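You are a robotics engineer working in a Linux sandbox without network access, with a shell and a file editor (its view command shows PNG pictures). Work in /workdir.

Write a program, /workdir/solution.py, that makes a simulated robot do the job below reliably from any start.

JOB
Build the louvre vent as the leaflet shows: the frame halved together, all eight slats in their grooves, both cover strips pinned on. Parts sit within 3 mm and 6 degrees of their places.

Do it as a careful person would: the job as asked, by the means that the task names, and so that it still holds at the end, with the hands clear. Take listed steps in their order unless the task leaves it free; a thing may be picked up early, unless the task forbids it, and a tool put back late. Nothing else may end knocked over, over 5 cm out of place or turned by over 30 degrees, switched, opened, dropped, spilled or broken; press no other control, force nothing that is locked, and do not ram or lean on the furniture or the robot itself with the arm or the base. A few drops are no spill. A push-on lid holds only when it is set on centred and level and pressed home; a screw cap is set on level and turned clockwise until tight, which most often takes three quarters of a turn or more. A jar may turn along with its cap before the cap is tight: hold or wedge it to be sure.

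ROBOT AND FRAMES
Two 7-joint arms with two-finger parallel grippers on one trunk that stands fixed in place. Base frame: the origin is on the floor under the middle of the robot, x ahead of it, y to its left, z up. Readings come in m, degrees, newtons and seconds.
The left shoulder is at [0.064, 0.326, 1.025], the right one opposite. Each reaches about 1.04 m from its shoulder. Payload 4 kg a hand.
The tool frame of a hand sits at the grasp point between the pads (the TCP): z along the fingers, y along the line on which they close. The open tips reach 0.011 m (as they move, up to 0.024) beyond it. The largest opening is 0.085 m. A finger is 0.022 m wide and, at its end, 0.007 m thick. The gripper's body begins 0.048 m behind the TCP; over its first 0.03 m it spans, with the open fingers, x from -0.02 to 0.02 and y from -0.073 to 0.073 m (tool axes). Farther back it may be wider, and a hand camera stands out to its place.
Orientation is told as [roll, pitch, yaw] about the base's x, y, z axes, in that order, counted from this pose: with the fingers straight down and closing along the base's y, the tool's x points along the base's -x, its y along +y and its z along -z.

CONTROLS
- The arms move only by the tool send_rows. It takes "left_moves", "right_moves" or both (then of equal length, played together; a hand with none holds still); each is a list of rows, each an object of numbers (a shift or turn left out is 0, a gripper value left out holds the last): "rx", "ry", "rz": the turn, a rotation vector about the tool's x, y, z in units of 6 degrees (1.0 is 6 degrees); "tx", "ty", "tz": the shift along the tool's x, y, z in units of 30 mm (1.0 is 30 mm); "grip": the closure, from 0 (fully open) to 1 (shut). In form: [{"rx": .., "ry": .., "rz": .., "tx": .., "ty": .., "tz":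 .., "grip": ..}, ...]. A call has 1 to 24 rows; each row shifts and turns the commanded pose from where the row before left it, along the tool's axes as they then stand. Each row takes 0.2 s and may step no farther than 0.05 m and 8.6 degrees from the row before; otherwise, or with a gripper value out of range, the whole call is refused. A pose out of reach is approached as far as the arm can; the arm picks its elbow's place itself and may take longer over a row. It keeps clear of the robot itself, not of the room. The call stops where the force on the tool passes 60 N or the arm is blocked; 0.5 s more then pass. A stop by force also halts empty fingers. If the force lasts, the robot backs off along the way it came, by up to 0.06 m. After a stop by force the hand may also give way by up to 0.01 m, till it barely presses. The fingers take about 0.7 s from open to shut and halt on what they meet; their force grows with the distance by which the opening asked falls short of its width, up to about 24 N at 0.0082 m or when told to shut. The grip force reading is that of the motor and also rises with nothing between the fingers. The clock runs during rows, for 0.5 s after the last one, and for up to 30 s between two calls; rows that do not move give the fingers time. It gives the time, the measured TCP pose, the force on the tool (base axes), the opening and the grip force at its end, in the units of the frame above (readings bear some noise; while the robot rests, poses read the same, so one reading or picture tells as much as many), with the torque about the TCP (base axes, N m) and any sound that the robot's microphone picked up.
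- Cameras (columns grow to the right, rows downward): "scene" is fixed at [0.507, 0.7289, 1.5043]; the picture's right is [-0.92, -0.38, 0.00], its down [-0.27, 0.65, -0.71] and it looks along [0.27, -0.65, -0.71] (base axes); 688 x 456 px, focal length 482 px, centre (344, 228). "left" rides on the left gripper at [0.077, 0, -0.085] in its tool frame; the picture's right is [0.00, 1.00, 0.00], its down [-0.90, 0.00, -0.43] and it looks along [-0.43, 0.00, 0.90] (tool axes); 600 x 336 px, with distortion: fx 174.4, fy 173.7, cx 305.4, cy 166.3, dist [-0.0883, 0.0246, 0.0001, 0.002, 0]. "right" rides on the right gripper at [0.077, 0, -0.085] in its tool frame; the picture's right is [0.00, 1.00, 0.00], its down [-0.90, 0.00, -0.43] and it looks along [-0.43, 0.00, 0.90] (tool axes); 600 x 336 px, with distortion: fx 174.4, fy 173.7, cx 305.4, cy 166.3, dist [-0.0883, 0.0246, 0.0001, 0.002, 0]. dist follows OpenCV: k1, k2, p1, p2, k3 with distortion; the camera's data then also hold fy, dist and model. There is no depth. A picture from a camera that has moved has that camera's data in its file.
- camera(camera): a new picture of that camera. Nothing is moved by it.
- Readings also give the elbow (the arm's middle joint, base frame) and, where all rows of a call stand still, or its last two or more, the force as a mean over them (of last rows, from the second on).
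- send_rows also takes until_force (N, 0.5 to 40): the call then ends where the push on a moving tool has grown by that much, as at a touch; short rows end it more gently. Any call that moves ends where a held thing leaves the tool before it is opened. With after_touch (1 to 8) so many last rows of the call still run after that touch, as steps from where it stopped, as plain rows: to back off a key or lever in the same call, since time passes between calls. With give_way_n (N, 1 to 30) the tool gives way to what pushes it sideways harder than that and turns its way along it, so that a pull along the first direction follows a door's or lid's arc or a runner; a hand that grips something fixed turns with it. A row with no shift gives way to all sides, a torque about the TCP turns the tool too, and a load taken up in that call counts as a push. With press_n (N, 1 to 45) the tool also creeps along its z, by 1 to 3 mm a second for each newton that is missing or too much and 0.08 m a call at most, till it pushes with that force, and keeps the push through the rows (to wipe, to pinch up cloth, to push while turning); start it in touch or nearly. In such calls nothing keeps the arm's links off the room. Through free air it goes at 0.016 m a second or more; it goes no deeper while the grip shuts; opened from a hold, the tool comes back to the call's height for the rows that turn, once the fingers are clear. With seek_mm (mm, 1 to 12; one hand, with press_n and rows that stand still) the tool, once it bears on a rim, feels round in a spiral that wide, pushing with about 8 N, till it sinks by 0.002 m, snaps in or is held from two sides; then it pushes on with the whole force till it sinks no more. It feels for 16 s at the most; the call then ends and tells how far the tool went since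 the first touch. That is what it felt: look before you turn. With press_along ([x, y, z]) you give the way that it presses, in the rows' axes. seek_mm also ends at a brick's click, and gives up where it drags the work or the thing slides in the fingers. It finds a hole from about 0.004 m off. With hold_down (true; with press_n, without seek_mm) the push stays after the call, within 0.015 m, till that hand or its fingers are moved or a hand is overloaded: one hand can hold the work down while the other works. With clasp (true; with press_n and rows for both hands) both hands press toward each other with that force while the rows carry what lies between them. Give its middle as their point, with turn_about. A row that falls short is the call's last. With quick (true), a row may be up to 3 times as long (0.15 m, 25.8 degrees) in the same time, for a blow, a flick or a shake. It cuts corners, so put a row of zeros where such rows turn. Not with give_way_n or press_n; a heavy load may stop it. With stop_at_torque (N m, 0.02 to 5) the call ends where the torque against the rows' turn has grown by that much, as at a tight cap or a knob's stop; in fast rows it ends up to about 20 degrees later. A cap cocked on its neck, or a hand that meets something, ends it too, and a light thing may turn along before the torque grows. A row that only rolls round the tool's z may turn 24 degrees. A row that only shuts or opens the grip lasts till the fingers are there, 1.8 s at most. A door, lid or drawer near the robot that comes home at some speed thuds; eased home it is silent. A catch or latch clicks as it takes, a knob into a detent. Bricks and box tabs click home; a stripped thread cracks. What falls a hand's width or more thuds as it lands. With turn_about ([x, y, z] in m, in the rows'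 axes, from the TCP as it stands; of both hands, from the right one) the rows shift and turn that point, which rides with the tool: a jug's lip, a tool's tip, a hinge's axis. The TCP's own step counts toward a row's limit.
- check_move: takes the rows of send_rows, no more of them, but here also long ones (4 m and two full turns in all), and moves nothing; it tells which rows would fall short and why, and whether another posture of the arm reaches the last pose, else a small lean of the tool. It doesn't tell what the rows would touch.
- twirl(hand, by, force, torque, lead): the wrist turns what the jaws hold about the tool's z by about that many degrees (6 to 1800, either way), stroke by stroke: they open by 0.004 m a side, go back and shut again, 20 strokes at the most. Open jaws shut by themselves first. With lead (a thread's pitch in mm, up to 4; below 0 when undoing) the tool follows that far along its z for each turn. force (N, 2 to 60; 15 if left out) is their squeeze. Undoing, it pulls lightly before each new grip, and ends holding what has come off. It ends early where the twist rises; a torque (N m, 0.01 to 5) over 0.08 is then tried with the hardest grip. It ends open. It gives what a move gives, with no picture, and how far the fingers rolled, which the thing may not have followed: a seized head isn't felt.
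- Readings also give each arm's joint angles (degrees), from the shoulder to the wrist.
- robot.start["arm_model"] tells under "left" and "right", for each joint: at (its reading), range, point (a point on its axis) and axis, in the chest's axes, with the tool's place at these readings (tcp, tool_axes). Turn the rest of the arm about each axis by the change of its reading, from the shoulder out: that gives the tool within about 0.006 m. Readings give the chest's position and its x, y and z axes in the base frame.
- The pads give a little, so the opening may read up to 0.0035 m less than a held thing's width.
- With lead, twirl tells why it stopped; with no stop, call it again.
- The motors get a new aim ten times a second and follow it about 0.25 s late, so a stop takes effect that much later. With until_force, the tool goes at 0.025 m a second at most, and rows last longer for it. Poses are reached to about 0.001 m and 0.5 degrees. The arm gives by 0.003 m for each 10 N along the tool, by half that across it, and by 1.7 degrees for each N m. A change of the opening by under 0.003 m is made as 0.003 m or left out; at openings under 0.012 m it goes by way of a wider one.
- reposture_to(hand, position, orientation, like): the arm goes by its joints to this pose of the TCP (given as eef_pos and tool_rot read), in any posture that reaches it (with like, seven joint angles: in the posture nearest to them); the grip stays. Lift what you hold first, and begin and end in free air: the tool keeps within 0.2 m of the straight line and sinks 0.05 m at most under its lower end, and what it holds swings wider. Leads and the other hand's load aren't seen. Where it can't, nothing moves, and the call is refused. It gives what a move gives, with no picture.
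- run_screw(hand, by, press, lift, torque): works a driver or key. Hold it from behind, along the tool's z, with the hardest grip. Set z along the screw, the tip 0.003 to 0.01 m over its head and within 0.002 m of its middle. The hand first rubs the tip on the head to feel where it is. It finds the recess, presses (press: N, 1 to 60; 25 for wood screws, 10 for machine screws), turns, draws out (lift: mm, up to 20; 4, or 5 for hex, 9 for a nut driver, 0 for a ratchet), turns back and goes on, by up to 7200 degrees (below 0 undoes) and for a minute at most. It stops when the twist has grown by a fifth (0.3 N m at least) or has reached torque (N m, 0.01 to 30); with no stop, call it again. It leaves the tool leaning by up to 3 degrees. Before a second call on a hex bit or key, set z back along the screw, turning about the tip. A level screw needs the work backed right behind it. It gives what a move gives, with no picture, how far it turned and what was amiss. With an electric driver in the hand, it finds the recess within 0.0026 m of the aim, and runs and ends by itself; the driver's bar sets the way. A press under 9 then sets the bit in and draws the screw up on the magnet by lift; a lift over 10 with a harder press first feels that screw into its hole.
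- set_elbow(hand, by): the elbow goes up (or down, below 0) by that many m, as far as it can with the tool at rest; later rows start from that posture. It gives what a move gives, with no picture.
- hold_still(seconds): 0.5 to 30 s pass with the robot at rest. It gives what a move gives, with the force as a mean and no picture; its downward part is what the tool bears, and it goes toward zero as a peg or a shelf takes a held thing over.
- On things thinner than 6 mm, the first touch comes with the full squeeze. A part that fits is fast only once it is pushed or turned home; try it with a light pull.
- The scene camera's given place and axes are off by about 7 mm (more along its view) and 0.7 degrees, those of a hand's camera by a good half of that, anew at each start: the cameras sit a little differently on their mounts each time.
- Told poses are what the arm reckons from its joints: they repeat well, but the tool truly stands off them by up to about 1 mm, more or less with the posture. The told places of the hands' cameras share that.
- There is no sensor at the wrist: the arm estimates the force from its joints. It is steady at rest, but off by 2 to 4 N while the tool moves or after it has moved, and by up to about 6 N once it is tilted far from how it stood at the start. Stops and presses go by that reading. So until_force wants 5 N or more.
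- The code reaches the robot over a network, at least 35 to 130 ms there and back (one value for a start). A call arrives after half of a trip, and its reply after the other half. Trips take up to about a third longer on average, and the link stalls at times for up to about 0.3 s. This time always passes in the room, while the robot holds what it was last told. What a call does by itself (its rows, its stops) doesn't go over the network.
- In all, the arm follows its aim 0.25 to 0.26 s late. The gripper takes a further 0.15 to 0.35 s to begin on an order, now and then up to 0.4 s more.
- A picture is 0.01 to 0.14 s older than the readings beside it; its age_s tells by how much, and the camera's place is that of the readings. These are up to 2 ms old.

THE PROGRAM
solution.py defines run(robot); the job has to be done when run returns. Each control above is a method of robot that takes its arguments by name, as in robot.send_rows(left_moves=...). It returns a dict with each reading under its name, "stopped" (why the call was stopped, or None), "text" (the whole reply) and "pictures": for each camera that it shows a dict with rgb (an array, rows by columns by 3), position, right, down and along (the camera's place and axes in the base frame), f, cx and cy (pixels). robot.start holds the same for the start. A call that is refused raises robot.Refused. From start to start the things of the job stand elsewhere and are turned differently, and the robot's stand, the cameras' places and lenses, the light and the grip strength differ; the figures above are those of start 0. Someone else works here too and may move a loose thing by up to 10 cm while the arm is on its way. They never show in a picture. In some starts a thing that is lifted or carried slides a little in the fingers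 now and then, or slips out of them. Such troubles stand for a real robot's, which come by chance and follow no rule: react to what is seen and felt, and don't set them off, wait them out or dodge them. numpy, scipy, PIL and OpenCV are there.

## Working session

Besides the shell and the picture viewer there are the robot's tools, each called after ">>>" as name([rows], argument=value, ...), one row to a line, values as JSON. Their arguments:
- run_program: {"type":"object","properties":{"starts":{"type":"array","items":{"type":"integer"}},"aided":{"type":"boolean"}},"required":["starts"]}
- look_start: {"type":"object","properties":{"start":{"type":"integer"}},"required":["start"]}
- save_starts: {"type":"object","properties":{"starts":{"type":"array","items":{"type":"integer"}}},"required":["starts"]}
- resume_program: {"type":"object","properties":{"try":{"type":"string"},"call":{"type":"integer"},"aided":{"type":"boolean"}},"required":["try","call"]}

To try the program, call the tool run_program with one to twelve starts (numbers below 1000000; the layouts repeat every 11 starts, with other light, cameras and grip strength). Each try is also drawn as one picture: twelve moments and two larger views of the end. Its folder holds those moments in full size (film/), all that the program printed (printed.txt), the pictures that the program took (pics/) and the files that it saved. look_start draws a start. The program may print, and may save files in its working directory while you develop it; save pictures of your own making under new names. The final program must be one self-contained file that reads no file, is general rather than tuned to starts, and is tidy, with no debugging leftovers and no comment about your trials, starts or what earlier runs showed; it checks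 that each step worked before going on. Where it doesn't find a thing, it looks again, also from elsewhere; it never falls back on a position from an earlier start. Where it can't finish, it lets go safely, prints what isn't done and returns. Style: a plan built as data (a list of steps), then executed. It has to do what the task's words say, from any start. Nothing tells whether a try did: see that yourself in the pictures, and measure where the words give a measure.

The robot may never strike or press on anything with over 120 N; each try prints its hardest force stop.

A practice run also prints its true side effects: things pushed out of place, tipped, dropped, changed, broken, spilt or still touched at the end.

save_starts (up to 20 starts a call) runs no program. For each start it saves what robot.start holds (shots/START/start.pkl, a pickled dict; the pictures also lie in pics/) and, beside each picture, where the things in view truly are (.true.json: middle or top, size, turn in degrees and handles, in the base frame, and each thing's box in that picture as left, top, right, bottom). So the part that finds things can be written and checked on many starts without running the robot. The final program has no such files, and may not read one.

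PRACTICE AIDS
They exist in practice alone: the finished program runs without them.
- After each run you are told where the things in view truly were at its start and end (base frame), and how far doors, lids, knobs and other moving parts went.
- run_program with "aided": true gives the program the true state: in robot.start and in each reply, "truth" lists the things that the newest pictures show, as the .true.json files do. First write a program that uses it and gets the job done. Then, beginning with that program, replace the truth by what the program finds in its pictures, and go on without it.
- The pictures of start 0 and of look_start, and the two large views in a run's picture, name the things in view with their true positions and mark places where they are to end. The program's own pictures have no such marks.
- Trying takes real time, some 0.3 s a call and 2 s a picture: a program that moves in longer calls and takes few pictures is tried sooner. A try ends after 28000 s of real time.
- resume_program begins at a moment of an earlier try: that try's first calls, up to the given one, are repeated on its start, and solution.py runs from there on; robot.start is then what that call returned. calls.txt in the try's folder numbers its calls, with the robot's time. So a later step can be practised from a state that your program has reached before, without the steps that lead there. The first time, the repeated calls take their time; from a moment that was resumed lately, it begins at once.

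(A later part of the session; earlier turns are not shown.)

```bash
cd /workdir && cat src/f_bench.py
```

```text
# ---------------------------------------------------------------- the bench: where things are, and the way between them

HOME = {'left': (shift(480, 360, 1020) @ stance(20), (-27, 26, -60, 79, 22, 88, 135)),
        'right': (shift(480, -400, 1020) @ stance(-60), (-15, 18, -25, 90, 8, 75, 115))}
# Where the hands look over the table from: x, y, height, yaw, lean, roll.
TOUR = {'right': [(660, -130, 210, 0, 12, 0), (700, -250, 140, -20, 30, 15), (690, -380, 200, -90, 0, 12),
                  (720, -260, 130, -170, -25, 0), (690, -70, 160, -90, -20, 15)],
        'left': [(660, 290, 210, 0, 12, 0), (680, 390, 190, 90, 0, -12), (720, 330, 120, 10, 28, -15),
                 (660, 60, 130, -10, 25, 35)]}
# How the left hand looks at one spot from all round: yaw, lean, roll. The right hand mirrors it.
ROUND = [(0, 30, 0), (0, 10, 38), (0, 10, -38), (90, 25, -10), (90, -30, -10)]
# A look is fitted closely first and, failing that, widely: pixels searched in each round, and the least freedom.
FITS = [((6, 4, 2.5, 2), 0), ((14, 10, 6, 4, 2.5, 2), (10, 10, 0, 0, 0, 4))]
FOUND = 0.2  # the share of clues at which a search has found its part


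class Bench:
    def __init__(self, robot):
        self.left, self.right = self.hands = Hand(robot, 'left'), Hand(robot, 'right')
        self.rng = np.random.default_rng(1)
        self.table = 740.0  # a first guess; the survey measures it
        self.far, self.near = Part('far side', FAR_SIDE), Part('near side', NEAR_SIDE)
        self.ends = [Part(f'end {i + 1}', END) for i in range(2)]
        self.slats = [Part(f'slat {i + 1}', SLAT) for i in range(8)]
        self.strips = [Part(f'cover strip {i + 1}', STRIP) for i in range(2)]
        self.pins = [Part(f'pin {i + 1}', PIN) for i in range(4)]
        self.rack, self.block = Part('slat rack', RACK), Part('pin block', BLOCK)
        self.parts = [self.far, self.near, *self.ends, *self.slats, *self.strips, *self.pins, self.rack, self.block]
        self.frame = Part('frame', FRAME)  # what has been built rides on it
        self.done = set()                  # names of steps; a step that fits a part has that part's name

    def other(self, hand):
        return self.right if hand is self.left else self.left

    def holder(self, part):
        return next((hand for hand in self.hands if hand.load is part), None)

    def known(self, *but):
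        """The parts that lie at known places."""
        return [part for part in self.parts
                if part.pose is not None and not part.astray and not self.holder(part) and part not in but]

    def level(self, pose, z=0.0):
        """The pose set upright at a height over the table."""
        return shift(*pose[:2, 3], self.table + z) @ turn('z', heading(pose))

    def span(self, y, inset=0.0):
        """The pose of a bar from the near side to the far side at their own Y."""
        far, near = carry(self.far.pose, (-inset, y, 0)), carry(self.near.pose, (inset, y, 0))
        return shift(*(far + near) / 2) @ turn('z', np.degrees(np.arctan2(*(far - near)[1::-1])))

    # ------------------------------------------------------------ getting about

    def room(self, tool, opening, parts):
        """The least gap between the gripper at a pose and the table or the parts."""
        return gaps(carry(tool, gripper_points(round(opening))), parts, self.table).min()

    def ceiling(self):
        """The height at which things are carried."""
        tops = [carry(part.pose, part.shape.corners)[:, 2].max() for part in self.known()]
        return max([self.table + (90 if any(part.astray for part in self.parts) else 50), *tops]) + 12

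    def way(self, hand, start, goal, load=()):
        """Tool poses that lead to the goal over everything on the table; load holds points that are carried along."""
        points, ceiling = np.array([*gripper_points(40), *load]), self.ceiling() + (0 if len(load) else 15)
        lack = lambda pose: max(0, ceiling - carry(pose, points)[:, 2].min())
        over, yaws = [start, goal], (hand.yaw(start), hand.yaw(goal))
        if abs(yaws[1] - yaws[0]) > 120:
            y = hand.side * max(0, hand.side * (start + goal)[1, 3] / 2)
            over.insert(1, shift(620, y, self.table + 130) @ stance(np.mean(yaws)))
        over = [shift(z=lack(pose)) @ pose for pose in over]
        sag = max(lack(blend(a, b, 0.5)) for a, b in zip(over, over[1:]))
        return [shift(z=sag) @ pose for pose in over] + [goal]

    def travel(self, hand, goal, opening=None):
        """Takes the tool to the goal; the other hand gets out of the way first unless it holds something."""
        other = self.other(hand)
        if not other.load and norm((other.at - HOME[other.name][0])[:3, 3]) > 20 and goal is not HOME[hand.name][0]:
            self.park(other)
        load = carry(hand.grip, hand.load.shape.corners) if hand.load else ()
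        if hand.move(*self.way(hand, hand.at, goal, load), opening=opening, pace=30 if hand.load else 45):
            raise Trouble(f'the {hand.name} arm was stopped on its way')

    def park(self, hand):
        self.travel(hand, HOME[hand.name][0])

    def view_from(self, hand, tool):
        self.travel(hand, tool, opening=None if hand.load else 0)
        return hand.view()

    # ------------------------------------------------------------ checking on things

    def look(self, hand, loose, needed, stations=()):
        """Measures the loose parts and the hand's load, from where the hand is or from the stations.

        Needed parts that aren't there are marked as astray. Returns the tally of each part's edges.
        """
        views, loose = [self.view_from(hand, tool) for tool in stations] or [hand.view()], dict(loose)
        if hand.load:
            loose[hand.load] = np.where(slack(hand.grip), 4, 0.4) if hand.load.shape is not PIN else (3, 1.5, 1.5, 2, 0.01, 0.01)
        before = {part: part.pose for part in [*self.parts, self.frame]}
        for reaches, least in FITS:
            eased = {part: free if part.base in loose or part is hand.load else np.maximum(free, least)
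                     for part, free in loose.items()}
            tally = fit(views, eased, self.known() + [hand.load] * bool(hand.load), reaches)
            tally[self.frame] = sum((tally[part] for part in loose if part.base is self.frame), np.zeros((2, 2)))
            missed = [part for part in needed if not confirmed(tally[part])]
            if not missed:
                hand.warp = views[-1].warp
                return tally
            for part, pose in before.items():
                part.pose = pose
            for view in views:
                view.warp = np.eye(4)
        for part in missed:
            self.mislay(part)
        raise Trouble(f'the {missed[0].name} is not where it was')

    def mislay(self, part):
        """Marks a part to be searched for. Once the frame has a joint, its bars go astray only with it."""
        if part.base is self.frame and part.shape.colour is RED:
            part = self.frame
        if part is self.frame and not any(end.base is part for end in self.ends):
            self.near.base = self.far.base = None
            self.mislay(self.near)
            part = self.far
        part.astray = True
        self.done.discard(part.name)

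    def frame_freedom(self, loosely=False):
        """How freely the frame and the bars on it may move in a look."""
        jointed = all(end.base is self.frame for end in self.ends) and not loosely
        freedoms = {NEAR_SIDE: STILL, FAR_SIDE: RACKING, END: JOINTED, STRIP: LAID} if jointed else {}
        return {self.frame: STANDING, **{part: freedoms.get(part.shape, LAID) for part in self.known()
                                         if part.base is self.frame and part.shape not in (SLAT, PIN)}}

    # ------------------------------------------------------------ the first look at everything

    def tour(self, wander=0.0):
        return [self.view_from(hand, shift(*self.rng.uniform(-wander, wander, 2)) @ shift(x, y, self.table + z) @ stance(*angles))
                for hand in (self.right, self.left) for x, y, z, *angles in TOUR[hand.name]]

    def survey(self):
        """Finds all parts, the table's height, the true places of the hands' cameras and a site for the vent."""
        again = self.far.pose is not None
        for hand in (self.right, self.left):
            if again:
                self.park(hand)
            hand.reposture(*HOME[hand.name])
        views = self.tour(20 * again)
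        boards = [part for part in self.parts if len(part.shape.edges)]
        self.identify(views)
        fit(views, dict.fromkeys(boards, (30, 30, 10, 0.01, 0.01, 10)), boards, (12, 9, 6, 4, 2.5, 2), calibrate=True)
        self.table = np.mean([part.pose[2, 3] for part in [self.far, self.near, *self.ends, *self.strips]])
        self.touch_table()
        for view in views:
            view.warp = np.eye(4)
        self.identify(views)
        tally = fit(views, dict.fromkeys(boards, UNKNOWN), boards, (5, 3, 2, 2), calibrate=True)
        for part in boards:
            if not confirmed(tally[part]):
                raise Trouble(f'the {part.name} was not found')
        self.rack.pose = self.level(blend(self.slats[0].pose, self.slats[-1].pose, 0.5))
        for slat in self.slats:
            slat.base = self.rack
        self.homes = {part: part.pose for part in self.parts}
        self.frame.pose = self.site = self.choose_site(table_edge(views, self.table))
        self.left.margin = self.right.margin = 4

    def identify(self, views):
        found = []

        def take(shape, top, count, order, **options):
            poses = []
            for pose in find_bars(views, shape, self.table + top, **options):
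                if len(poses) < count and all(clearance(shape, pose, other) > -4 for other in found):
                    poses.append(pose)
                    found.append(Part('', shape, pose))
            if len(poses) < count:
                raise Trouble('not all parts were found')
            return sorted(poses, key=lambda pose: -pose[order, 3])

        self.far.pose, self.near.pose = take(FAR_SIDE, HEIGHT, 2, 0)
        self.ends[0].pose, self.ends[1].pose = take(END, HEIGHT, 2, 1)
        self.strips[0].pose, self.strips[1].pose = take(STRIP, 12, 2, 1, headings=range(-135, -44, 3))
        row, = take(SLAT, RACK_FLOOR + 42, 1, 1, row=SLAT_ROW)
        self.block.pose, = take(BLOCK, 20, 1, 1)
        for slat, y in zip(self.slats, SLAT_ROW):
            slat.pose = row @ shift(y=y)
        for pin, y in zip(self.pins, PIN_ROW):
            pin.pose, pin.base = self.block.pose @ shift(0, y, BLOCK_FLOOR), self.block

    def touch_table(self):
        """Pictures give heights only roughly, so the near side's top is touched."""
        hand = self.right
        tool = lambda z: fingertip(self.level(self.near.pose, HEIGHT + z) @ shift(-2, -40), -90, -15)
        self.travel(hand, tool(6))
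        short = hand.feel(tool(-8), 1.5)
        hand.move(tool(30))
        if not 2 < short < 13:
            raise Trouble('the near side was not felt where it was seen')
        self.table += short - 8

    def choose_site(self, edge):
        """A free place for the vent at which both arms reach all that they have to."""
        things = [*self.ends, *self.strips, self.slats[0], self.block]

        def cost(site):
            room = min(clearance(FRAME, site, thing) for thing in things)
            front = carry(site, [(-104, -164, 0), (-104, 164, 0)])[:, 0].min() - edge
            reach = max(self.left.stretch(site @ shift(y=SLAT_ROW[0]) @ SEAT @ shift(z=55) @ USUAL[SLAT][0]),
                        self.right.stretch(site @ shift(0, JOINT_Y, 55) @ USUAL[END][0]))
            return reach + 5 * max(0, 25 - room) + 5 * max(0, 10 - front) + 0.5 * abs(heading(site))

        return min((shift(x, y, self.table) @ turn('z', angle) for x in range(620, 711, 10)
                    for y in range(-40, 51, 10) for angle in range(-21, 4, 3)), key=cost)

    # ------------------------------------------------------------ searching for what fell or was moved

    def look_round(self, spot):
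        """Views of a spot from several sides, fitted to the parts that are known."""
        spot = shift(*spot[:2], self.table + 20)
        hand = min(self.hands, key=lambda hand: (not hand.load, hand.stretch(spot @ DOWN)))
        views = []
        for angles in ROUND + self.rng.uniform(-5, 5, (len(ROUND), 3)):
            tool = spot @ stance(*angles * (hand.side, 1, hand.side)) @ shift(-48, 0, -125)
            while hand.stretch(tool) > REACH:
                tool = shift(-10, np.clip(330 * hand.side - tool[1, 3], -4, 4)) @ tool
            views.append(self.view_from(hand, tool))
        loose = {part: LAID for part in self.known() if not part.upset and part.base is not self.frame}
        if not self.frame.astray:
            loose.update(self.frame_freedom())
        fit(views, {part: free for part, free in loose.items() if part.shape is not PIN}, self.known())
        return views

    def find(self, part, views):
        """Moves a part, and those that ride on it, to where it is now: near its last place, or else anywhere."""
        riders = [other for other in self.parts if other.base is part]
        shape, known = part.shape, self.known(part, *riders)
        if riders:
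            alike = [other for other in [part] * (part is self.block) + riders if other.shape.colour is riders[0].shape.colour]
            boxes = [box + (inv(part.pose) @ other.pose)[:3, 3] for other in alike for box in other.shape.boxes]
            shape = Shape(shape.size, None, alike[0].shape.tint, boxes=boxes)
        middle = lambda pose: (pose @ shape.axes)[:2, 3]
        seek = lambda views, spots: search(views, shape, known, self.table, spots, self.rng, bool(riders))
        pose, share = seek(views, self.rng.normal(middle(part.pose), 60, (80000, 2)))
        if share < FOUND:
            pose, share = seek(views + self.tour(20), self.rng.uniform((510, -560), (900, 560), (250000, 2)))
        if share < 1.5 * FOUND or norm(middle(pose) - middle(part.pose)) > 45:
            pose, share = seek(self.look_round(middle(pose)), self.rng.normal(middle(pose), 15, (30000, 2)))
        if share < FOUND:
            raise Trouble(f'the {part.name} was not found')
        looks_alike = shape.flips + [turn('z', 180)]
        move_with_riders(part, max((pose @ flip for flip in looks_alike),
                                   key=lambda pose: 3 * pose[2, 2] + np.trace(pose[:3, :3].T @ part.pose[:3, :3])), self.parts)

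    def locate(self, part):
        """Finds a part that is astray. If it stood in the rack or the block, that may be what has moved."""
        views, base = self.look_round((part.pose @ part.shape.axes)[:3, 3]), part.base
        if base in (self.rack, self.block):
            before = part.pose
            self.find(base, views)
            if norm((part.pose - before)[:3, 3]) > 4:
                part.astray = False
                return
        part.base = None
        self.find(part, views)
        part.astray = False
        if part is not self.frame:
            part.upset = not self.stands_ready(part)

    def stands_ready(self, part):
        """Whether a part that was found stands upright on something, within reach of its usual grasp."""
        floor = min((0, RACK_FLOOR, HEIGHT / 2, HEIGHT), key=lambda z: abs(self.table + z - part.pose[2, 3]))
        pose = self.level(part.pose, floor)
        if part.shape is PIN or abs(carry(pose, part.shape.corners) - carry(part.pose, part.shape.corners)).max() > 4.5:
            return False
        hand = self.left if part.shape is SLAT else self.right
        hold, opening = USUAL.get(part.shape, (SIDE_GRASP, 40))
        for flipped in (pose, pose @ turn('z', 180))[:len(part.shape.flips)]:
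            if hand.reaches(flipped @ hold) and self.room(flipped @ hold, opening, self.known(part)) > 1:
                part.pose = flipped
                return True
        return False
```

```bash
cd /workdir && cat src/g_handling.py
```

```text
# ---------------------------------------------------------------- taking parts and putting them down

Leg = namedtuple('Leg', 'pose hold rest')  # a held part goes to pose; there the other hand takes it at hold, or it rests
PIN_LET_GO = HEIGHT - 4.5                  # the height of a pin's tip when the fingers let it drop home


class Handling(Bench):
    def pick(self, hand, part, hold=None, opening=None, roll=np.eye(4)):
        """Takes a part that stands upright, by its usual grasp unless another is given."""
        if hold is None:
            hold, opening = USUAL[part.shape]
        tool = lambda rise: part.pose @ roll @ shift(z=rise) @ hold
        sighted = part.base if part.shape is PIN else part
        self.travel(hand, tool(55), opening)
        self.look(hand, {sighted: STANDING}, [sighted])
        self.done.discard(part.name)
        hand.move(tool(30))
        stopped = hand.move(tool(0), until_force=10, contact=True) or hand.short_of(tool(0), -UP) > 2.5
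        off = untwist(hold @ inv(hand.pose) @ hand.warp @ part.pose @ roll)
        if not stopped:
            hand.fingers(0)
        if stopped or abs(hand.width - part.shape.size[:2].min() + 1) > 3:
            self.back_out(hand, opening, tool(55), part)
        hand.take(part, inv(hold) @ twist(off * slack(inv(hold))))

    def back_out(self, hand, opening, goal, part):
        hand.fingers(opening)
        hand.move(goal, pace=15)
        self.mislay(part)
        raise Trouble(f'the {part.name} was not caught')

    def note_grip(self, hand, tally):
        """After a look: takes on where the load was seen. Returns how far its nearer corners have slid in the fingers."""
        corners = carry(hand.grip, hand.load.shape.corners)
        nearer = np.argsort(norm(corners - (77, 0, -85), axis=1))[:4]
        grip = inv(hand.pose) @ hand.load.pose
        slid = norm(carry(grip, hand.load.shape.corners) - corners, axis=1)[nearer].max()
        found, shown = tally[hand.load].sum(0)
        seen = found > 0.4 * shown
        if seen and hand.load.shape is not SLAT:
            hand.grip = grip
        hand.load.pose = hand.pose @ hand.grip
        return slid if seen else np.inf

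    # ------------------------------------------------------------ parts that lie anyhow

    def rests(self, part):
        """Places where a held part can be stood up to be taken anew; for a pin, its hole at every heading."""
        if part.shape is PIN:
            strip, _, y = self.pin_joint(part)
            outward = heading(self.near.pose) / 2 + np.copysign(20, y)
            return [shift(*carry(strip.pose, (0, y, PIN_LET_GO - HEIGHT))) @ turn('z', max(outward, -24) + yaw)
                    for yaw in sorted(range(-180, 180, 15), key=abs)]
        if part.shape is SLAT:
            places = [end.pose @ shift(z=HEIGHT) for end in self.ends]
        elif part.shape is END:
            places = [self.homes[part], self.span(0) @ turn('z', -90)]
        elif part.shape is STRIP:
            places = [self.homes[part], self.strip_side(part).pose @ shift(z=HEIGHT)]
        else:
            places = [self.site @ shift(JOINT_X if part is self.far else -JOINT_X), self.homes[part]]
        return [place for place in places
                if gaps(carry(shift(z=5) @ place, part.shape.skin[:, :3]), self.known(part), self.table).min() > 4]

    def pin_joint(self, pin):
        """The strip and the end that a pin goes through, and the Y of that joint."""
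        row, column = divmod(self.pins.index(pin), 2)
        return self.strips[row], self.ends[1 - column], JOINT_Y * (2 * column - 1)

    def strip_side(self, strip):
        return (self.far, self.near)[self.strips.index(strip)]

    def routes(self, hand, part, hold, width, rests, swaps):
        """Ways to take a part that is held so to a rest, passing it from hand to hand that often."""
        if not swaps:
            for rest, flip in itertools.product(rests, part.shape.flips):
                tool = rest @ flip @ hold
                if tilt(tool) > 80 and hand.reaches(tool) and self.room(shift(z=2) @ tool, width + 10, self.known(part)) > 1.5:
                    yield [Leg(rest @ flip, None, rest)]
            return
        taker, middle = self.other(hand), shift(*self.site[:2, 3], self.ceiling() + 45)
        facing = middle @ turn('x', 45 * hand.side)
        for roll, yaw in itertools.product(range(45, 360, 90), (0, 180)):
            pose = middle @ turn('x', roll) @ turn('z', yaw) @ inv(part.shape.axes)
            giving, (length, across, deep) = pose @ hold, 2 * carry(inv(facing) @ pose, part.shape.corners).max(0)
            if not hand.reaches(giving) or max(giving[2, 2], hand.side * giving[1, 2]) > -0.2:
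                continue
            held_at = carry(inv(middle) @ giving, 24 * UP)[0]
            for x in sorted(held_at + np.array([-48, 48]), key=abs):
                taking = facing @ shift(x, 0, deep / 2 - min(14, 0.45 * deep)) @ stance(0, 22) @ shift(z=-24)
                apart = KDTree(carry(giving, gripper_points(round(width) + 20))).query(carry(taking, gripper_points(50)))[0].min()
                if abs(x) < length / 2 - 14 and taker.reaches(taking) and apart > 8:
                    for onward in self.routes(taker, part, inv(pose) @ taking, across, rests, swaps - 1):
                        yield [Leg(pose, inv(pose) @ taking, None)] + onward

    def all_routes(self, hand, part, hold, width, rests):
        """The routes with the fewest passes first."""
        return itertools.chain.from_iterable(self.routes(hand, part, hold, width, rests, swaps)
                                             for swaps in range(1 if part.shape is PIN else 3))

    def choose_route(self, hand, part, hold, width, rests, first=()):
        """The first route that the arm can follow after going through the poses in first."""
        for route in itertools.islice(self.all_routes(hand, part, hold, width, rests), 4):
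            load = carry(inv(hold), part.shape.corners)
            if hand.can_follow([*first, *self.way(hand, [hand.at, *first][-1], route[0].pose @ hold, load)]):
                return route
        return None

    def choose_pinch(self, part):
        """The hand and the pinch that take the part most surely as it lies, and can bring it to a rest."""
        pinches = list(pin_pinches(part.pose) if part.shape is PIN else bar_pinches(part.shape, part.pose))
        options = [(pinch.merit + 3 * np.cos(np.radians(180 - tilt(part.pose @ pinch.approach))) + self.rng.normal(0, 0.15),
                    hand, pinch) for pinch in pinches for hand in self.hands if hand.reaches(part.pose @ pinch.approach)]
        known, rests, plenty = self.known(), self.rests(part), 4.0
        ranked, best, unroutable = [], -np.inf, 0
        for merit, hand, pinch in sorted(options, key=lambda option: -option[0]):
            if merit + plenty < best - 1 or len(ranked) > 60 or unroutable > 400:
                break
            tool = part.pose @ pinch.approach
            deepest = tool @ shift(z=finger_reach(pinch.width) - finger_reach(pinch.opening))
            if self.room(deepest, pinch.opening, known) < 0.5:
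                continue
            room = min(plenty, *(self.room(tool @ shift(z=-back), pinch.opening, known) for back in (3, 20)))
            if room > 0.5 and merit + room > best - 1:
                route = next(self.all_routes(hand, part, pinch.hold, pinch.width, rests), None)
                unroutable += not route
                if route:
                    ranked.append((merit + room - 1.5 * (len(route) - 1), hand, pinch))
                    best = max(best, ranked[-1][0])
        for _, hand, pinch in sorted(ranked, key=lambda option: -option[0])[:12]:
            tool = part.pose @ pinch.approach
            if self.choose_route(hand, part, pinch.hold, pinch.width, rests, self.way(hand, hand.at, tool)):
                return hand, pinch
        raise Trouble(f'the {part.name} lies where the fingers cannot take it')

    def take_anyhow(self, part):
        """Takes and lifts a part however it lies. Returns the hand that holds it."""
        hand, pinch = self.choose_pinch(part)
        tool, hand.warp = part.pose @ pinch.approach, np.eye(4)
        self.travel(hand, tool @ shift(z=-45), pinch.opening)
        hand.move(tool @ shift(z=-16), pace=15)
        short = hand.feel(tool)
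        if short:
            hand.move(tool @ shift(z=-short - 0.7), contact=True)
        if short < 2.5:
            hand.fingers(0)
        if short >= 2.5 or not 0.65 * pinch.width < hand.width < pinch.width + 5:
            self.back_out(hand, pinch.opening, tool @ shift(z=-45), part)
        hand.take(part, inv(pinch.hold))
        length = (part.pose @ part.shape.axes)[:3, 0]
        out = UP if part.shape is PIN else np.cross(length, np.cross(length, tool[:3, 2]))
        if hand.move(shift(*30 * out / norm(out)) @ hand.at, pace=6, until_force=15):
            hand.release(10)
            self.back_out(hand, pinch.opening, tool @ shift(z=-45), part)
        return hand

    def put_aside(self, hand):
        """Stands the hand's load on a rest, from where it can be taken the usual way."""
        part = hand.load
        route = part.shape is not PIN and self.choose_route(hand, part, inv(hand.grip), hand.width, self.rests(part))
        for leg in route or ():
            if leg.hold is not None:
                hand = self.pass_over(hand, leg)
        if route:
            self.travel(hand, shift(z=9) @ leg.pose @ inv(hand.grip))
        self.set_down(hand)
        if route:
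            part.pose, part.upset = leg.rest, False
        else:
            self.mislay(part)

    def set_down(self, hand):
        """Lowers the load until it bears on something, lets go and draws back."""
        goal = shift(z=self.table - 6 - carry(hand.load_at, hand.load.shape.corners)[:, 2].min()) @ hand.at
        hand.move(shift(z=hand.feel(goal) - 0.5) @ goal, contact=True)
        hand.release(12)
        hand.move(hand.at @ shift(z=-45), pace=15)

    def pass_over(self, giver, leg):
        taker, part, tool = self.other(giver), giver.load, leg.pose @ leg.hold
        across = np.ptp(carry(inv(leg.hold), part.shape.corners)[:, 1])
        self.travel(giver, leg.pose @ inv(giver.grip))
        self.travel(taker, tool @ shift(z=-80), across + 28)
        if not taker.move(tool, pace=15, until_force=10):
            taker.fingers(0)
        caught = across - 4 < taker.width < across + 12
        if caught:
            giver.release(20)
            taker.take(part, inv(leg.hold))
        else:
            taker.fingers(across + 28)
        leaver = giver if caught else taker
        leaver.move(leaver.at @ shift(z=-80), pace=20)
        self.park(leaver)
        if not caught:
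            raise Trouble(f'the {part.name} could not be passed to the other hand')
        return taker

    def make_ready(self, part):
        if part.upset:
            self.put_aside(self.take_anyhow(part))
            if part.astray:
                raise Trouble(f'the {part.name} could not be stood up')

    def tidy_up(self, coming=None):
        """Deals with what a mishap left behind. Only a pin stays in the hand, if its own step is coming."""
        for part in [self.frame, *self.parts]:
            if part.astray:
                self.locate(part)
        for hand in self.hands:
            if hand.load and not (hand.load.shape is PIN and hand.load.name == coming):
                self.put_aside(hand)
```

```bash
cd /workdir && cat src/h_job.py; cat build.sh
```

```text
# ---------------------------------------------------------------- the steps of the leaflet

SLID = 2.0  # mm that a part may slide in the fingers before it is taken anew
# Offsets at which a pin tries the strip's hole and the end's. Its camera tells the tip's place worst along X.
STRIP_HOPS = [(x, y) for y in (0, 1.6, -1.6) for x in (0, 1.8, -1.8, 3.6, -3.6)[:3 if y else 5]]
END_HOPS = [(0, 0), *(1.7 * compass(6)[:, :2]), *(3 * compass(8)[:, :2])]


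class Job(Handling):
    def measure_frame(self, loose=(), needed=()):
        """Looks at all that has been built from above."""
        stations = [self.span(y) @ shift(z=130) @ stance(-90, -20) for y in (-80, 0)]
        bars = self.frame_freedom(loosely=True)
        shown = [part for part in bars if part is not self.frame and not self.covered(part)]
        return self.look(self.right, {**bars, **dict(loose)}, [*shown, *needed], stations)

    def covered(self, side):
        return any(strip.base is self.frame and self.strip_side(strip) is side for strip in self.strips)

    def look_at_frame(self, hand, loose=(), needed=()):
        return self.look(hand, {**self.frame_freedom(), **dict(loose)}, [self.frame, *needed])

    def press(self, hand, spot, above, force, yaw=0, lean=20):
        """Presses with the shut fingers along the spot's Z. Returns how far over the spot they are stopped."""
        tool = lambda z: fingertip(spot @ shift(z=z), yaw, lean)
        hand.move(tool(above + 8), opening=0)
        hand.fingers(0)
        hand.move(tool(-3), pace=4, until_force=force, contact=True)
        height = hand.short_of(tool(0), -spot[:3, 2])
        hand.move(tool(above + 8))
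        return height

    # ------------------------------------------------------------ the sides

    def move_side(self, side, goal, *beside):
        """Takes a side to the pose that goal() gives: sliding it if that is close, else just clear of the table."""
        hand = self.right
        self.make_ready(side)
        for y, angle in [(-20, 0), (-50, 0)] + [(-60, angle) for angle in range(4, 29, 2)]:
            hold = grasp(side.shape, 0, y, 24 - angle / 4, -90, -24)
            roll = shift(-10) @ turn('y', -angle) @ shift(10)
            if hand.stretch(side.pose @ roll @ shift(z=55) @ hold) < REACH - 5:
                break
        start, base = side.pose, side.base
        self.pick(hand, side, hold, 40 + angle, roll)
        lift = 0 if norm((goal() - start)[:3, 3]) < 12 and not angle else 6
        things = [part for part in self.known() if not (base and part.base is base)]
        if any(clearance(side.shape, blend(start, goal(), share), thing) < 5 for share in np.linspace(0.1, 1, 7) for thing in things):
            self.travel(hand, shift(z=6) @ goal() @ inv(hand.grip))
        else:
            hand.bring(shift(z=lift) @ hand.load_at, pace=10, contact=not lift)
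            hand.bring(shift(z=lift) @ goal(), pace=20, contact=not lift)
        self.note_grip(hand, self.look(hand, dict.fromkeys(beside, STANDING), beside))
        hand.bring(shift(z=lift / 2) @ goal(), pace=10, contact=not lift)
        hand.bring(shift(z=-0.7) @ goal(), pace=3, contact=True)
        hand.release(20)
        side.pose, side.base = self.level(side.pose), base
        hand.move(shift(z=50) @ hand.at)
        self.look(hand, dict.fromkeys([side, *beside], STANDING), [side, *beside])

    def lay_far_side(self):
        goal = self.site @ shift(JOINT_X)
        if min(clearance(FAR_SIDE, blend(self.far.pose, goal, share), self.near) for share in (0, 0.5, 1)) < 45:
            self.move_side(self.near, lambda: self.site @ shift(-JOINT_X))
        self.move_side(self.far, lambda: goal)
        self.done.discard(self.near.name)
        if norm((self.far.pose - goal)[:3, 3]) > 6:
            raise Trouble('the far side does not stand at the site')

    def lay_near_side(self):
        self.move_side(self.near, lambda: self.far.pose @ shift(-2 * JOINT_X), self.far)
        self.frame.pose = self.span(0)
        self.near.base = self.far.base = self.frame

    def side_errors(self, y):
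        """By how much the far side stands too far off at a joint, and too far to the left."""
        middle = blend(self.near.pose, self.far.pose, 0.5)
        gap = carry(self.far.pose, (0, y, 0)) - carry(self.near.pose, (0, y, 0))
        return gap @ middle[:3, :2] - (2 * JOINT_X, 0)

    # ------------------------------------------------------------ the ends

    def fit_end(self, index):
        """The joints have no lead-in, so the end is tilted into the sides' notches and then slid until it drops."""
        hand, end, y = self.right, self.ends[index], (JOINT_Y, -JOINT_Y)[index]
        self.make_ready(end)
        self.measure_frame()
        if (abs(self.side_errors(y)) > (1.3, 2.5)).any():
            self.done.discard(self.near.name)
            raise Trouble('the sides do not stand square to each other')
        self.pick(hand, end)
        joint = lambda: shift(*self.span(y)[:3, 3]) @ turn('z', heading(blend(self.near.pose, self.far.pose, 0.5)))
        tilted = lambda angle, across, z: joint() @ shift(-3, across - 10, z) @ turn('x', angle) @ shift(y=10)
        self.travel(hand, joint() @ shift(z=52) @ inv(hand.grip))
        still = dict.fromkeys(self.frame_freedom(), STILL)
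        if self.note_grip(hand, self.look_at_frame(hand, still)) > SLID:
            raise Trouble(f'the {end.name} has slid in the fingers')
        hand.bring(tilted(15, 3, 48), pace=10)
        hand.bring(tilted(15, 3, 41.4), pace=3)
        stopped = hand.bring(tilted(15, -1, 41.4), tilted(10, -2, 41.4), tilted(5, -3, 41.4), tilted(0, -4, 41),
                             tilted(0, -4, 36), tilted(0, 0.3, 30), tilted(0, 0, 25), pace=2, until_force=10, contact=True)
        if stopped or self.note_grip(hand, self.look(hand, {}, [])) > 2 * SLID or hand.load_at[2, 3] > self.table + 29:
            hand.move(shift(z=40) @ hand.at, pace=8)
            raise Trouble(f'the {end.name} does not go into its notches')
        hand.release(10)
        end.pose = tilted(0, 0, HEIGHT / 2)
        hand.move(shift(z=30) @ hand.at)
        tip = lambda x, z: fingertip(joint() @ shift(x - 104, 0, z), 0, 28, lowest=False)
        hand.move(tip(-8, 90), opening=0)
        hand.move(tip(-8, 57))
        hand.move(tip(2, 41), pace=1, until_force=10, contact=True)
        hand.move(tip(-8, 45), tip(-8, 90))
        if abs(self.press(hand, joint() @ shift(-10, 0, HEIGHT), 23, 12, lean=28)) > 2:
            self.mislay(end)
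            raise Trouble(f'the {end.name} has not dropped home')
        end.pose, end.base = joint(), self.frame

    def square_frame(self):
        """The joints' play lets the frame rack, so the side that lags is pushed up by its butt."""
        hand = self.right
        for _ in range(4):
            self.measure_frame()
            skew = self.side_errors(0)[1]
            if abs(skew) < 1.0:
                return
            side = self.near if skew > 0 else self.far
            tip = lambda y: fingertip(side.pose @ shift(0, y - 164, 32), -90, -24, lowest=False)
            self.travel(hand, tip(-7), 0)
            hand.move(tip(abs(skew)), pace=1, until_force=10, contact=True)
            hand.move(tip(-7))
            side.pose = side.pose @ shift(y=abs(skew))
        raise Trouble('the frame does not come square')

    # ------------------------------------------------------------ the slats

    def seat(self, slat):
        return self.span(SLAT_ROW[-1 - self.slats.index(slat)], 7) @ SEAT

    def seated(self, slat, tally):
        tops = [(-70, 0, 42), (70, 0, 42)]
        return confirmed(tally[slat]) and norm(carry(inv(self.seat(slat)) @ slat.pose, tops) - tops, axis=1).max() < 2.3

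    def in_grooves(self, slat):
        """Whether a slat was found in its own grooves."""
        middle = carry(inv(self.seat(slat)) @ slat.pose, (0, 0, 21))
        normal = self.seat(slat)[:3, 1] @ slat.pose[:3, 1]
        return abs(normal) > 0.97 and (abs(middle - (0, 0, 24)) < (4, 3, 6)).all()

    def fit_slat(self, index):
        hand, slat = self.left, self.slats[index]
        seat = lambda across, short: self.seat(slat) @ shift(0, across, short)
        if not self.in_grooves(slat):
            self.make_ready(slat)
            self.pick(hand, slat)
            self.travel(hand, seat(1.5, 56) @ inv(hand.grip))
            if self.note_grip(hand, self.look_at_frame(hand)) > SLID:
                raise Trouble(f'the {slat.name} has slid in the fingers')
            hand.bring(seat(1.5, 51), pace=10)
            stopped = hand.bring(seat(1.5, 45), seat(-1, 45), seat(-0.8, 37), pace=2, until_force=10, contact=True)
            short = 24 if slat is self.slats[-1] else 12
            if (stopped or self.note_grip(hand, self.look_at_frame(hand)) > SLID
                    or hand.bring(seat(-0.3, short), pace=3, until_force=10, contact=True)):
                hand.bring(seat(0, 62), pace=6, contact=True)
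                raise Trouble(f'the {slat.name} does not go into its grooves')
            hand.release(5)
            hand.move(seat(0, 45) @ USUAL[SLAT][0], pace=15)
        slat.base, slat.upset = self.frame, False
        for pressed in (False, True):
            if pressed:
                self.travel(hand, fingertip(seat(0, 72), 0, 20))
                self.press(hand, seat(0, 42), 22, 10)
            slat.pose = self.seat(slat)
            self.travel(hand, self.level(slat.pose, 90) @ stance(0, 28))
            if self.seated(slat, self.look_at_frame(hand, {slat: GROOVED})):
                return
        self.mislay(slat)
        raise Trouble(f'the {slat.name} does not lie home in its grooves')

    def check_slats(self):
        tally = self.measure_frame(dict.fromkeys(self.slats, GROOVED))
        for slat in self.slats:
            if not self.seated(slat, tally):
                self.done.discard(slat.name)
                raise Trouble(f'the {slat.name} has shifted')

    # ------------------------------------------------------------ the cover strips and their pins

    def fit_strip(self, index):
        hand, strip = self.right, self.strips[index]
        place = lambda z: self.strip_side(strip).pose @ shift(z=HEIGHT + z)
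        self.make_ready(strip)
        self.pick(hand, strip)
        self.travel(hand, place(12) @ inv(hand.grip))
        if self.note_grip(hand, self.look_at_frame(hand)) == np.inf:
            raise Trouble(f'the {strip.name} has slid in the fingers')
        hand.bring(place(3), pace=10)
        hand.bring(place(-0.7), pace=3, contact=True)
        hand.release(14)
        strip.pose, strip.base = self.level(strip.pose, HEIGHT), self.frame
        hand.move(shift(z=50) @ hand.at)
        self.look_at_frame(hand, {strip: STANDING}, [strip])
        holes = [(0, -JOINT_Y, 0), (0, JOINT_Y, 0)]
        if abs(carry(inv(place(0)) @ strip.pose, holes) - holes).max() > 1.6:
            raise Trouble(f'the holes of the {strip.name} are not over those of the frame')

    def sink(self, hand, mouth, hops, above, depth):
        """Lowers the held pin into a hole, lifting it and trying beside wherever it bears. Returns the offset that did."""
        for hop in hops:
            tool = lambda z: mouth @ shift(*hop, z) @ inv(hand.grip)
            hand.move(tool(above), pace=10, contact=above < 5)
            if hand.feel(tool(-depth)) < 2.2:
                return shift(*hop)
            hand.move(tool(above), contact=True)
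        hand.move(shift(z=25) @ hand.at, pace=10)
        raise Trouble(f'the {hand.load.name} does not find its hole')

    def fit_pin(self, index):
        pin = self.pins[index]
        strip, end, y = self.pin_joint(pin)
        if pin.upset and not self.holder(pin):
            self.take_anyhow(pin)
        elif not self.holder(pin):
            self.pick(self.left, pin)
        hand = self.holder(pin)
        route = self.choose_route(hand, pin, inv(hand.grip), hand.width, self.rests(pin))
        if not route:
            self.put_aside(hand)
            raise Trouble(f'the {pin.name} cannot be brought to its hole')
        over = lambda point: shift(*point) @ turn('z', heading(route[0].pose))
        self.travel(hand, over(carry(strip.pose, (0, y, 34))) @ inv(hand.grip))
        self.note_grip(hand, self.look_at_frame(hand, needed=[strip]))
        joint = carry(end.pose, (np.copysign(JOINT_X, 0.5 - self.strips.index(strip)), 0, HEIGHT))
        hop = self.sink(hand, over(carry(strip.pose, (0, y, 12))), STRIP_HOPS, 6, 7)
        self.sink(hand, over(joint) @ hop, END_HOPS, 4, HEIGHT - PIN_LET_GO)
        hand.release(10)
        pin.pose, pin.base, pin.upset = shift(*joint - 14 * UP), self.frame, False
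        hand.move(shift(z=30) @ hand.at, pace=15)
        head, yaw = pin.pose @ shift(z=38), heading(self.rests(pin)[0])
        self.travel(self.left, fingertip(head @ shift(z=24), yaw, 20), 0)
        if not any(abs(self.press(self.left, head, 16, force, yaw)) < 1.7 for force in (10, 25)):
            self.mislay(pin)
            raise Trouble(f'the {pin.name} is not home')

    def withdraw(self):
        for hand in self.hands:
            self.park(hand)

    def let_go(self):
        """Puts down whatever is held and takes the hands away."""
        for hand in self.hands:
            for action in (self.put_aside, self.set_down, self.park):
                if hand.load or action == self.park:
                    try:
                        action(hand)
                    except (Trouble, hand.robot.Refused) as trouble:
                        print(f'While letting go: {trouble}')


# ---------------------------------------------------------------- the plan

TRIES = 8
PLAN = [('survey', Job.survey),
        ('far side', Job.lay_far_side),
        ('near side', Job.lay_near_side),
        *[(f'end {i + 1}', Job.fit_end, i) for i in range(2)],
        ('squaring the frame', Job.square_frame),
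        *[(f'slat {i + 1}', Job.fit_slat, i) for i in range(8)],
        ('checking the slats', Job.check_slats),
        ('squaring the louvre', Job.square_frame),
        *[(f'cover strip {i + 1}', Job.fit_strip, i) for i in range(2)],
        *[(f'pin {i + 1}', Job.fit_pin, i) for i in range(4)],
        ('last check', Job.square_frame),
        ('withdrawing', Job.withdraw)]


def execute(job, plan, mishaps):
    """Always runs the first step that is not done; a step that fails, or is undone by a later one, comes again."""
    tries = dict.fromkeys((name for name, *_ in plan), 0)
    while pending := [step for step in plan if step[0] not in job.done]:
        name, action, *arguments = pending[0]
        tries[name] += 1
        if tries[name] > TRIES:
            job.let_go()
            print('Not done:', ', '.join(name for name, *_ in pending))
            return
        try:
            job.tidy_up(name)
            action(job, *arguments)
            job.done.add(name)
        except mishaps as trouble:
            print(f'{name}: {trouble}')
    print('The louvre vent is built.')


def run(robot):
    execute(Job(robot), PLAN, (Trouble, robot.Refused))
#!/bin/bash
# build.sh [experiment file]
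cd /workdir
if [ -n "$1" ]; then cat src/[a-z]_*.py dev/hooks.py $1 > solution.py; else cat src/[a-z]_*.py > solution.py; fi
python -c "import solution"
```

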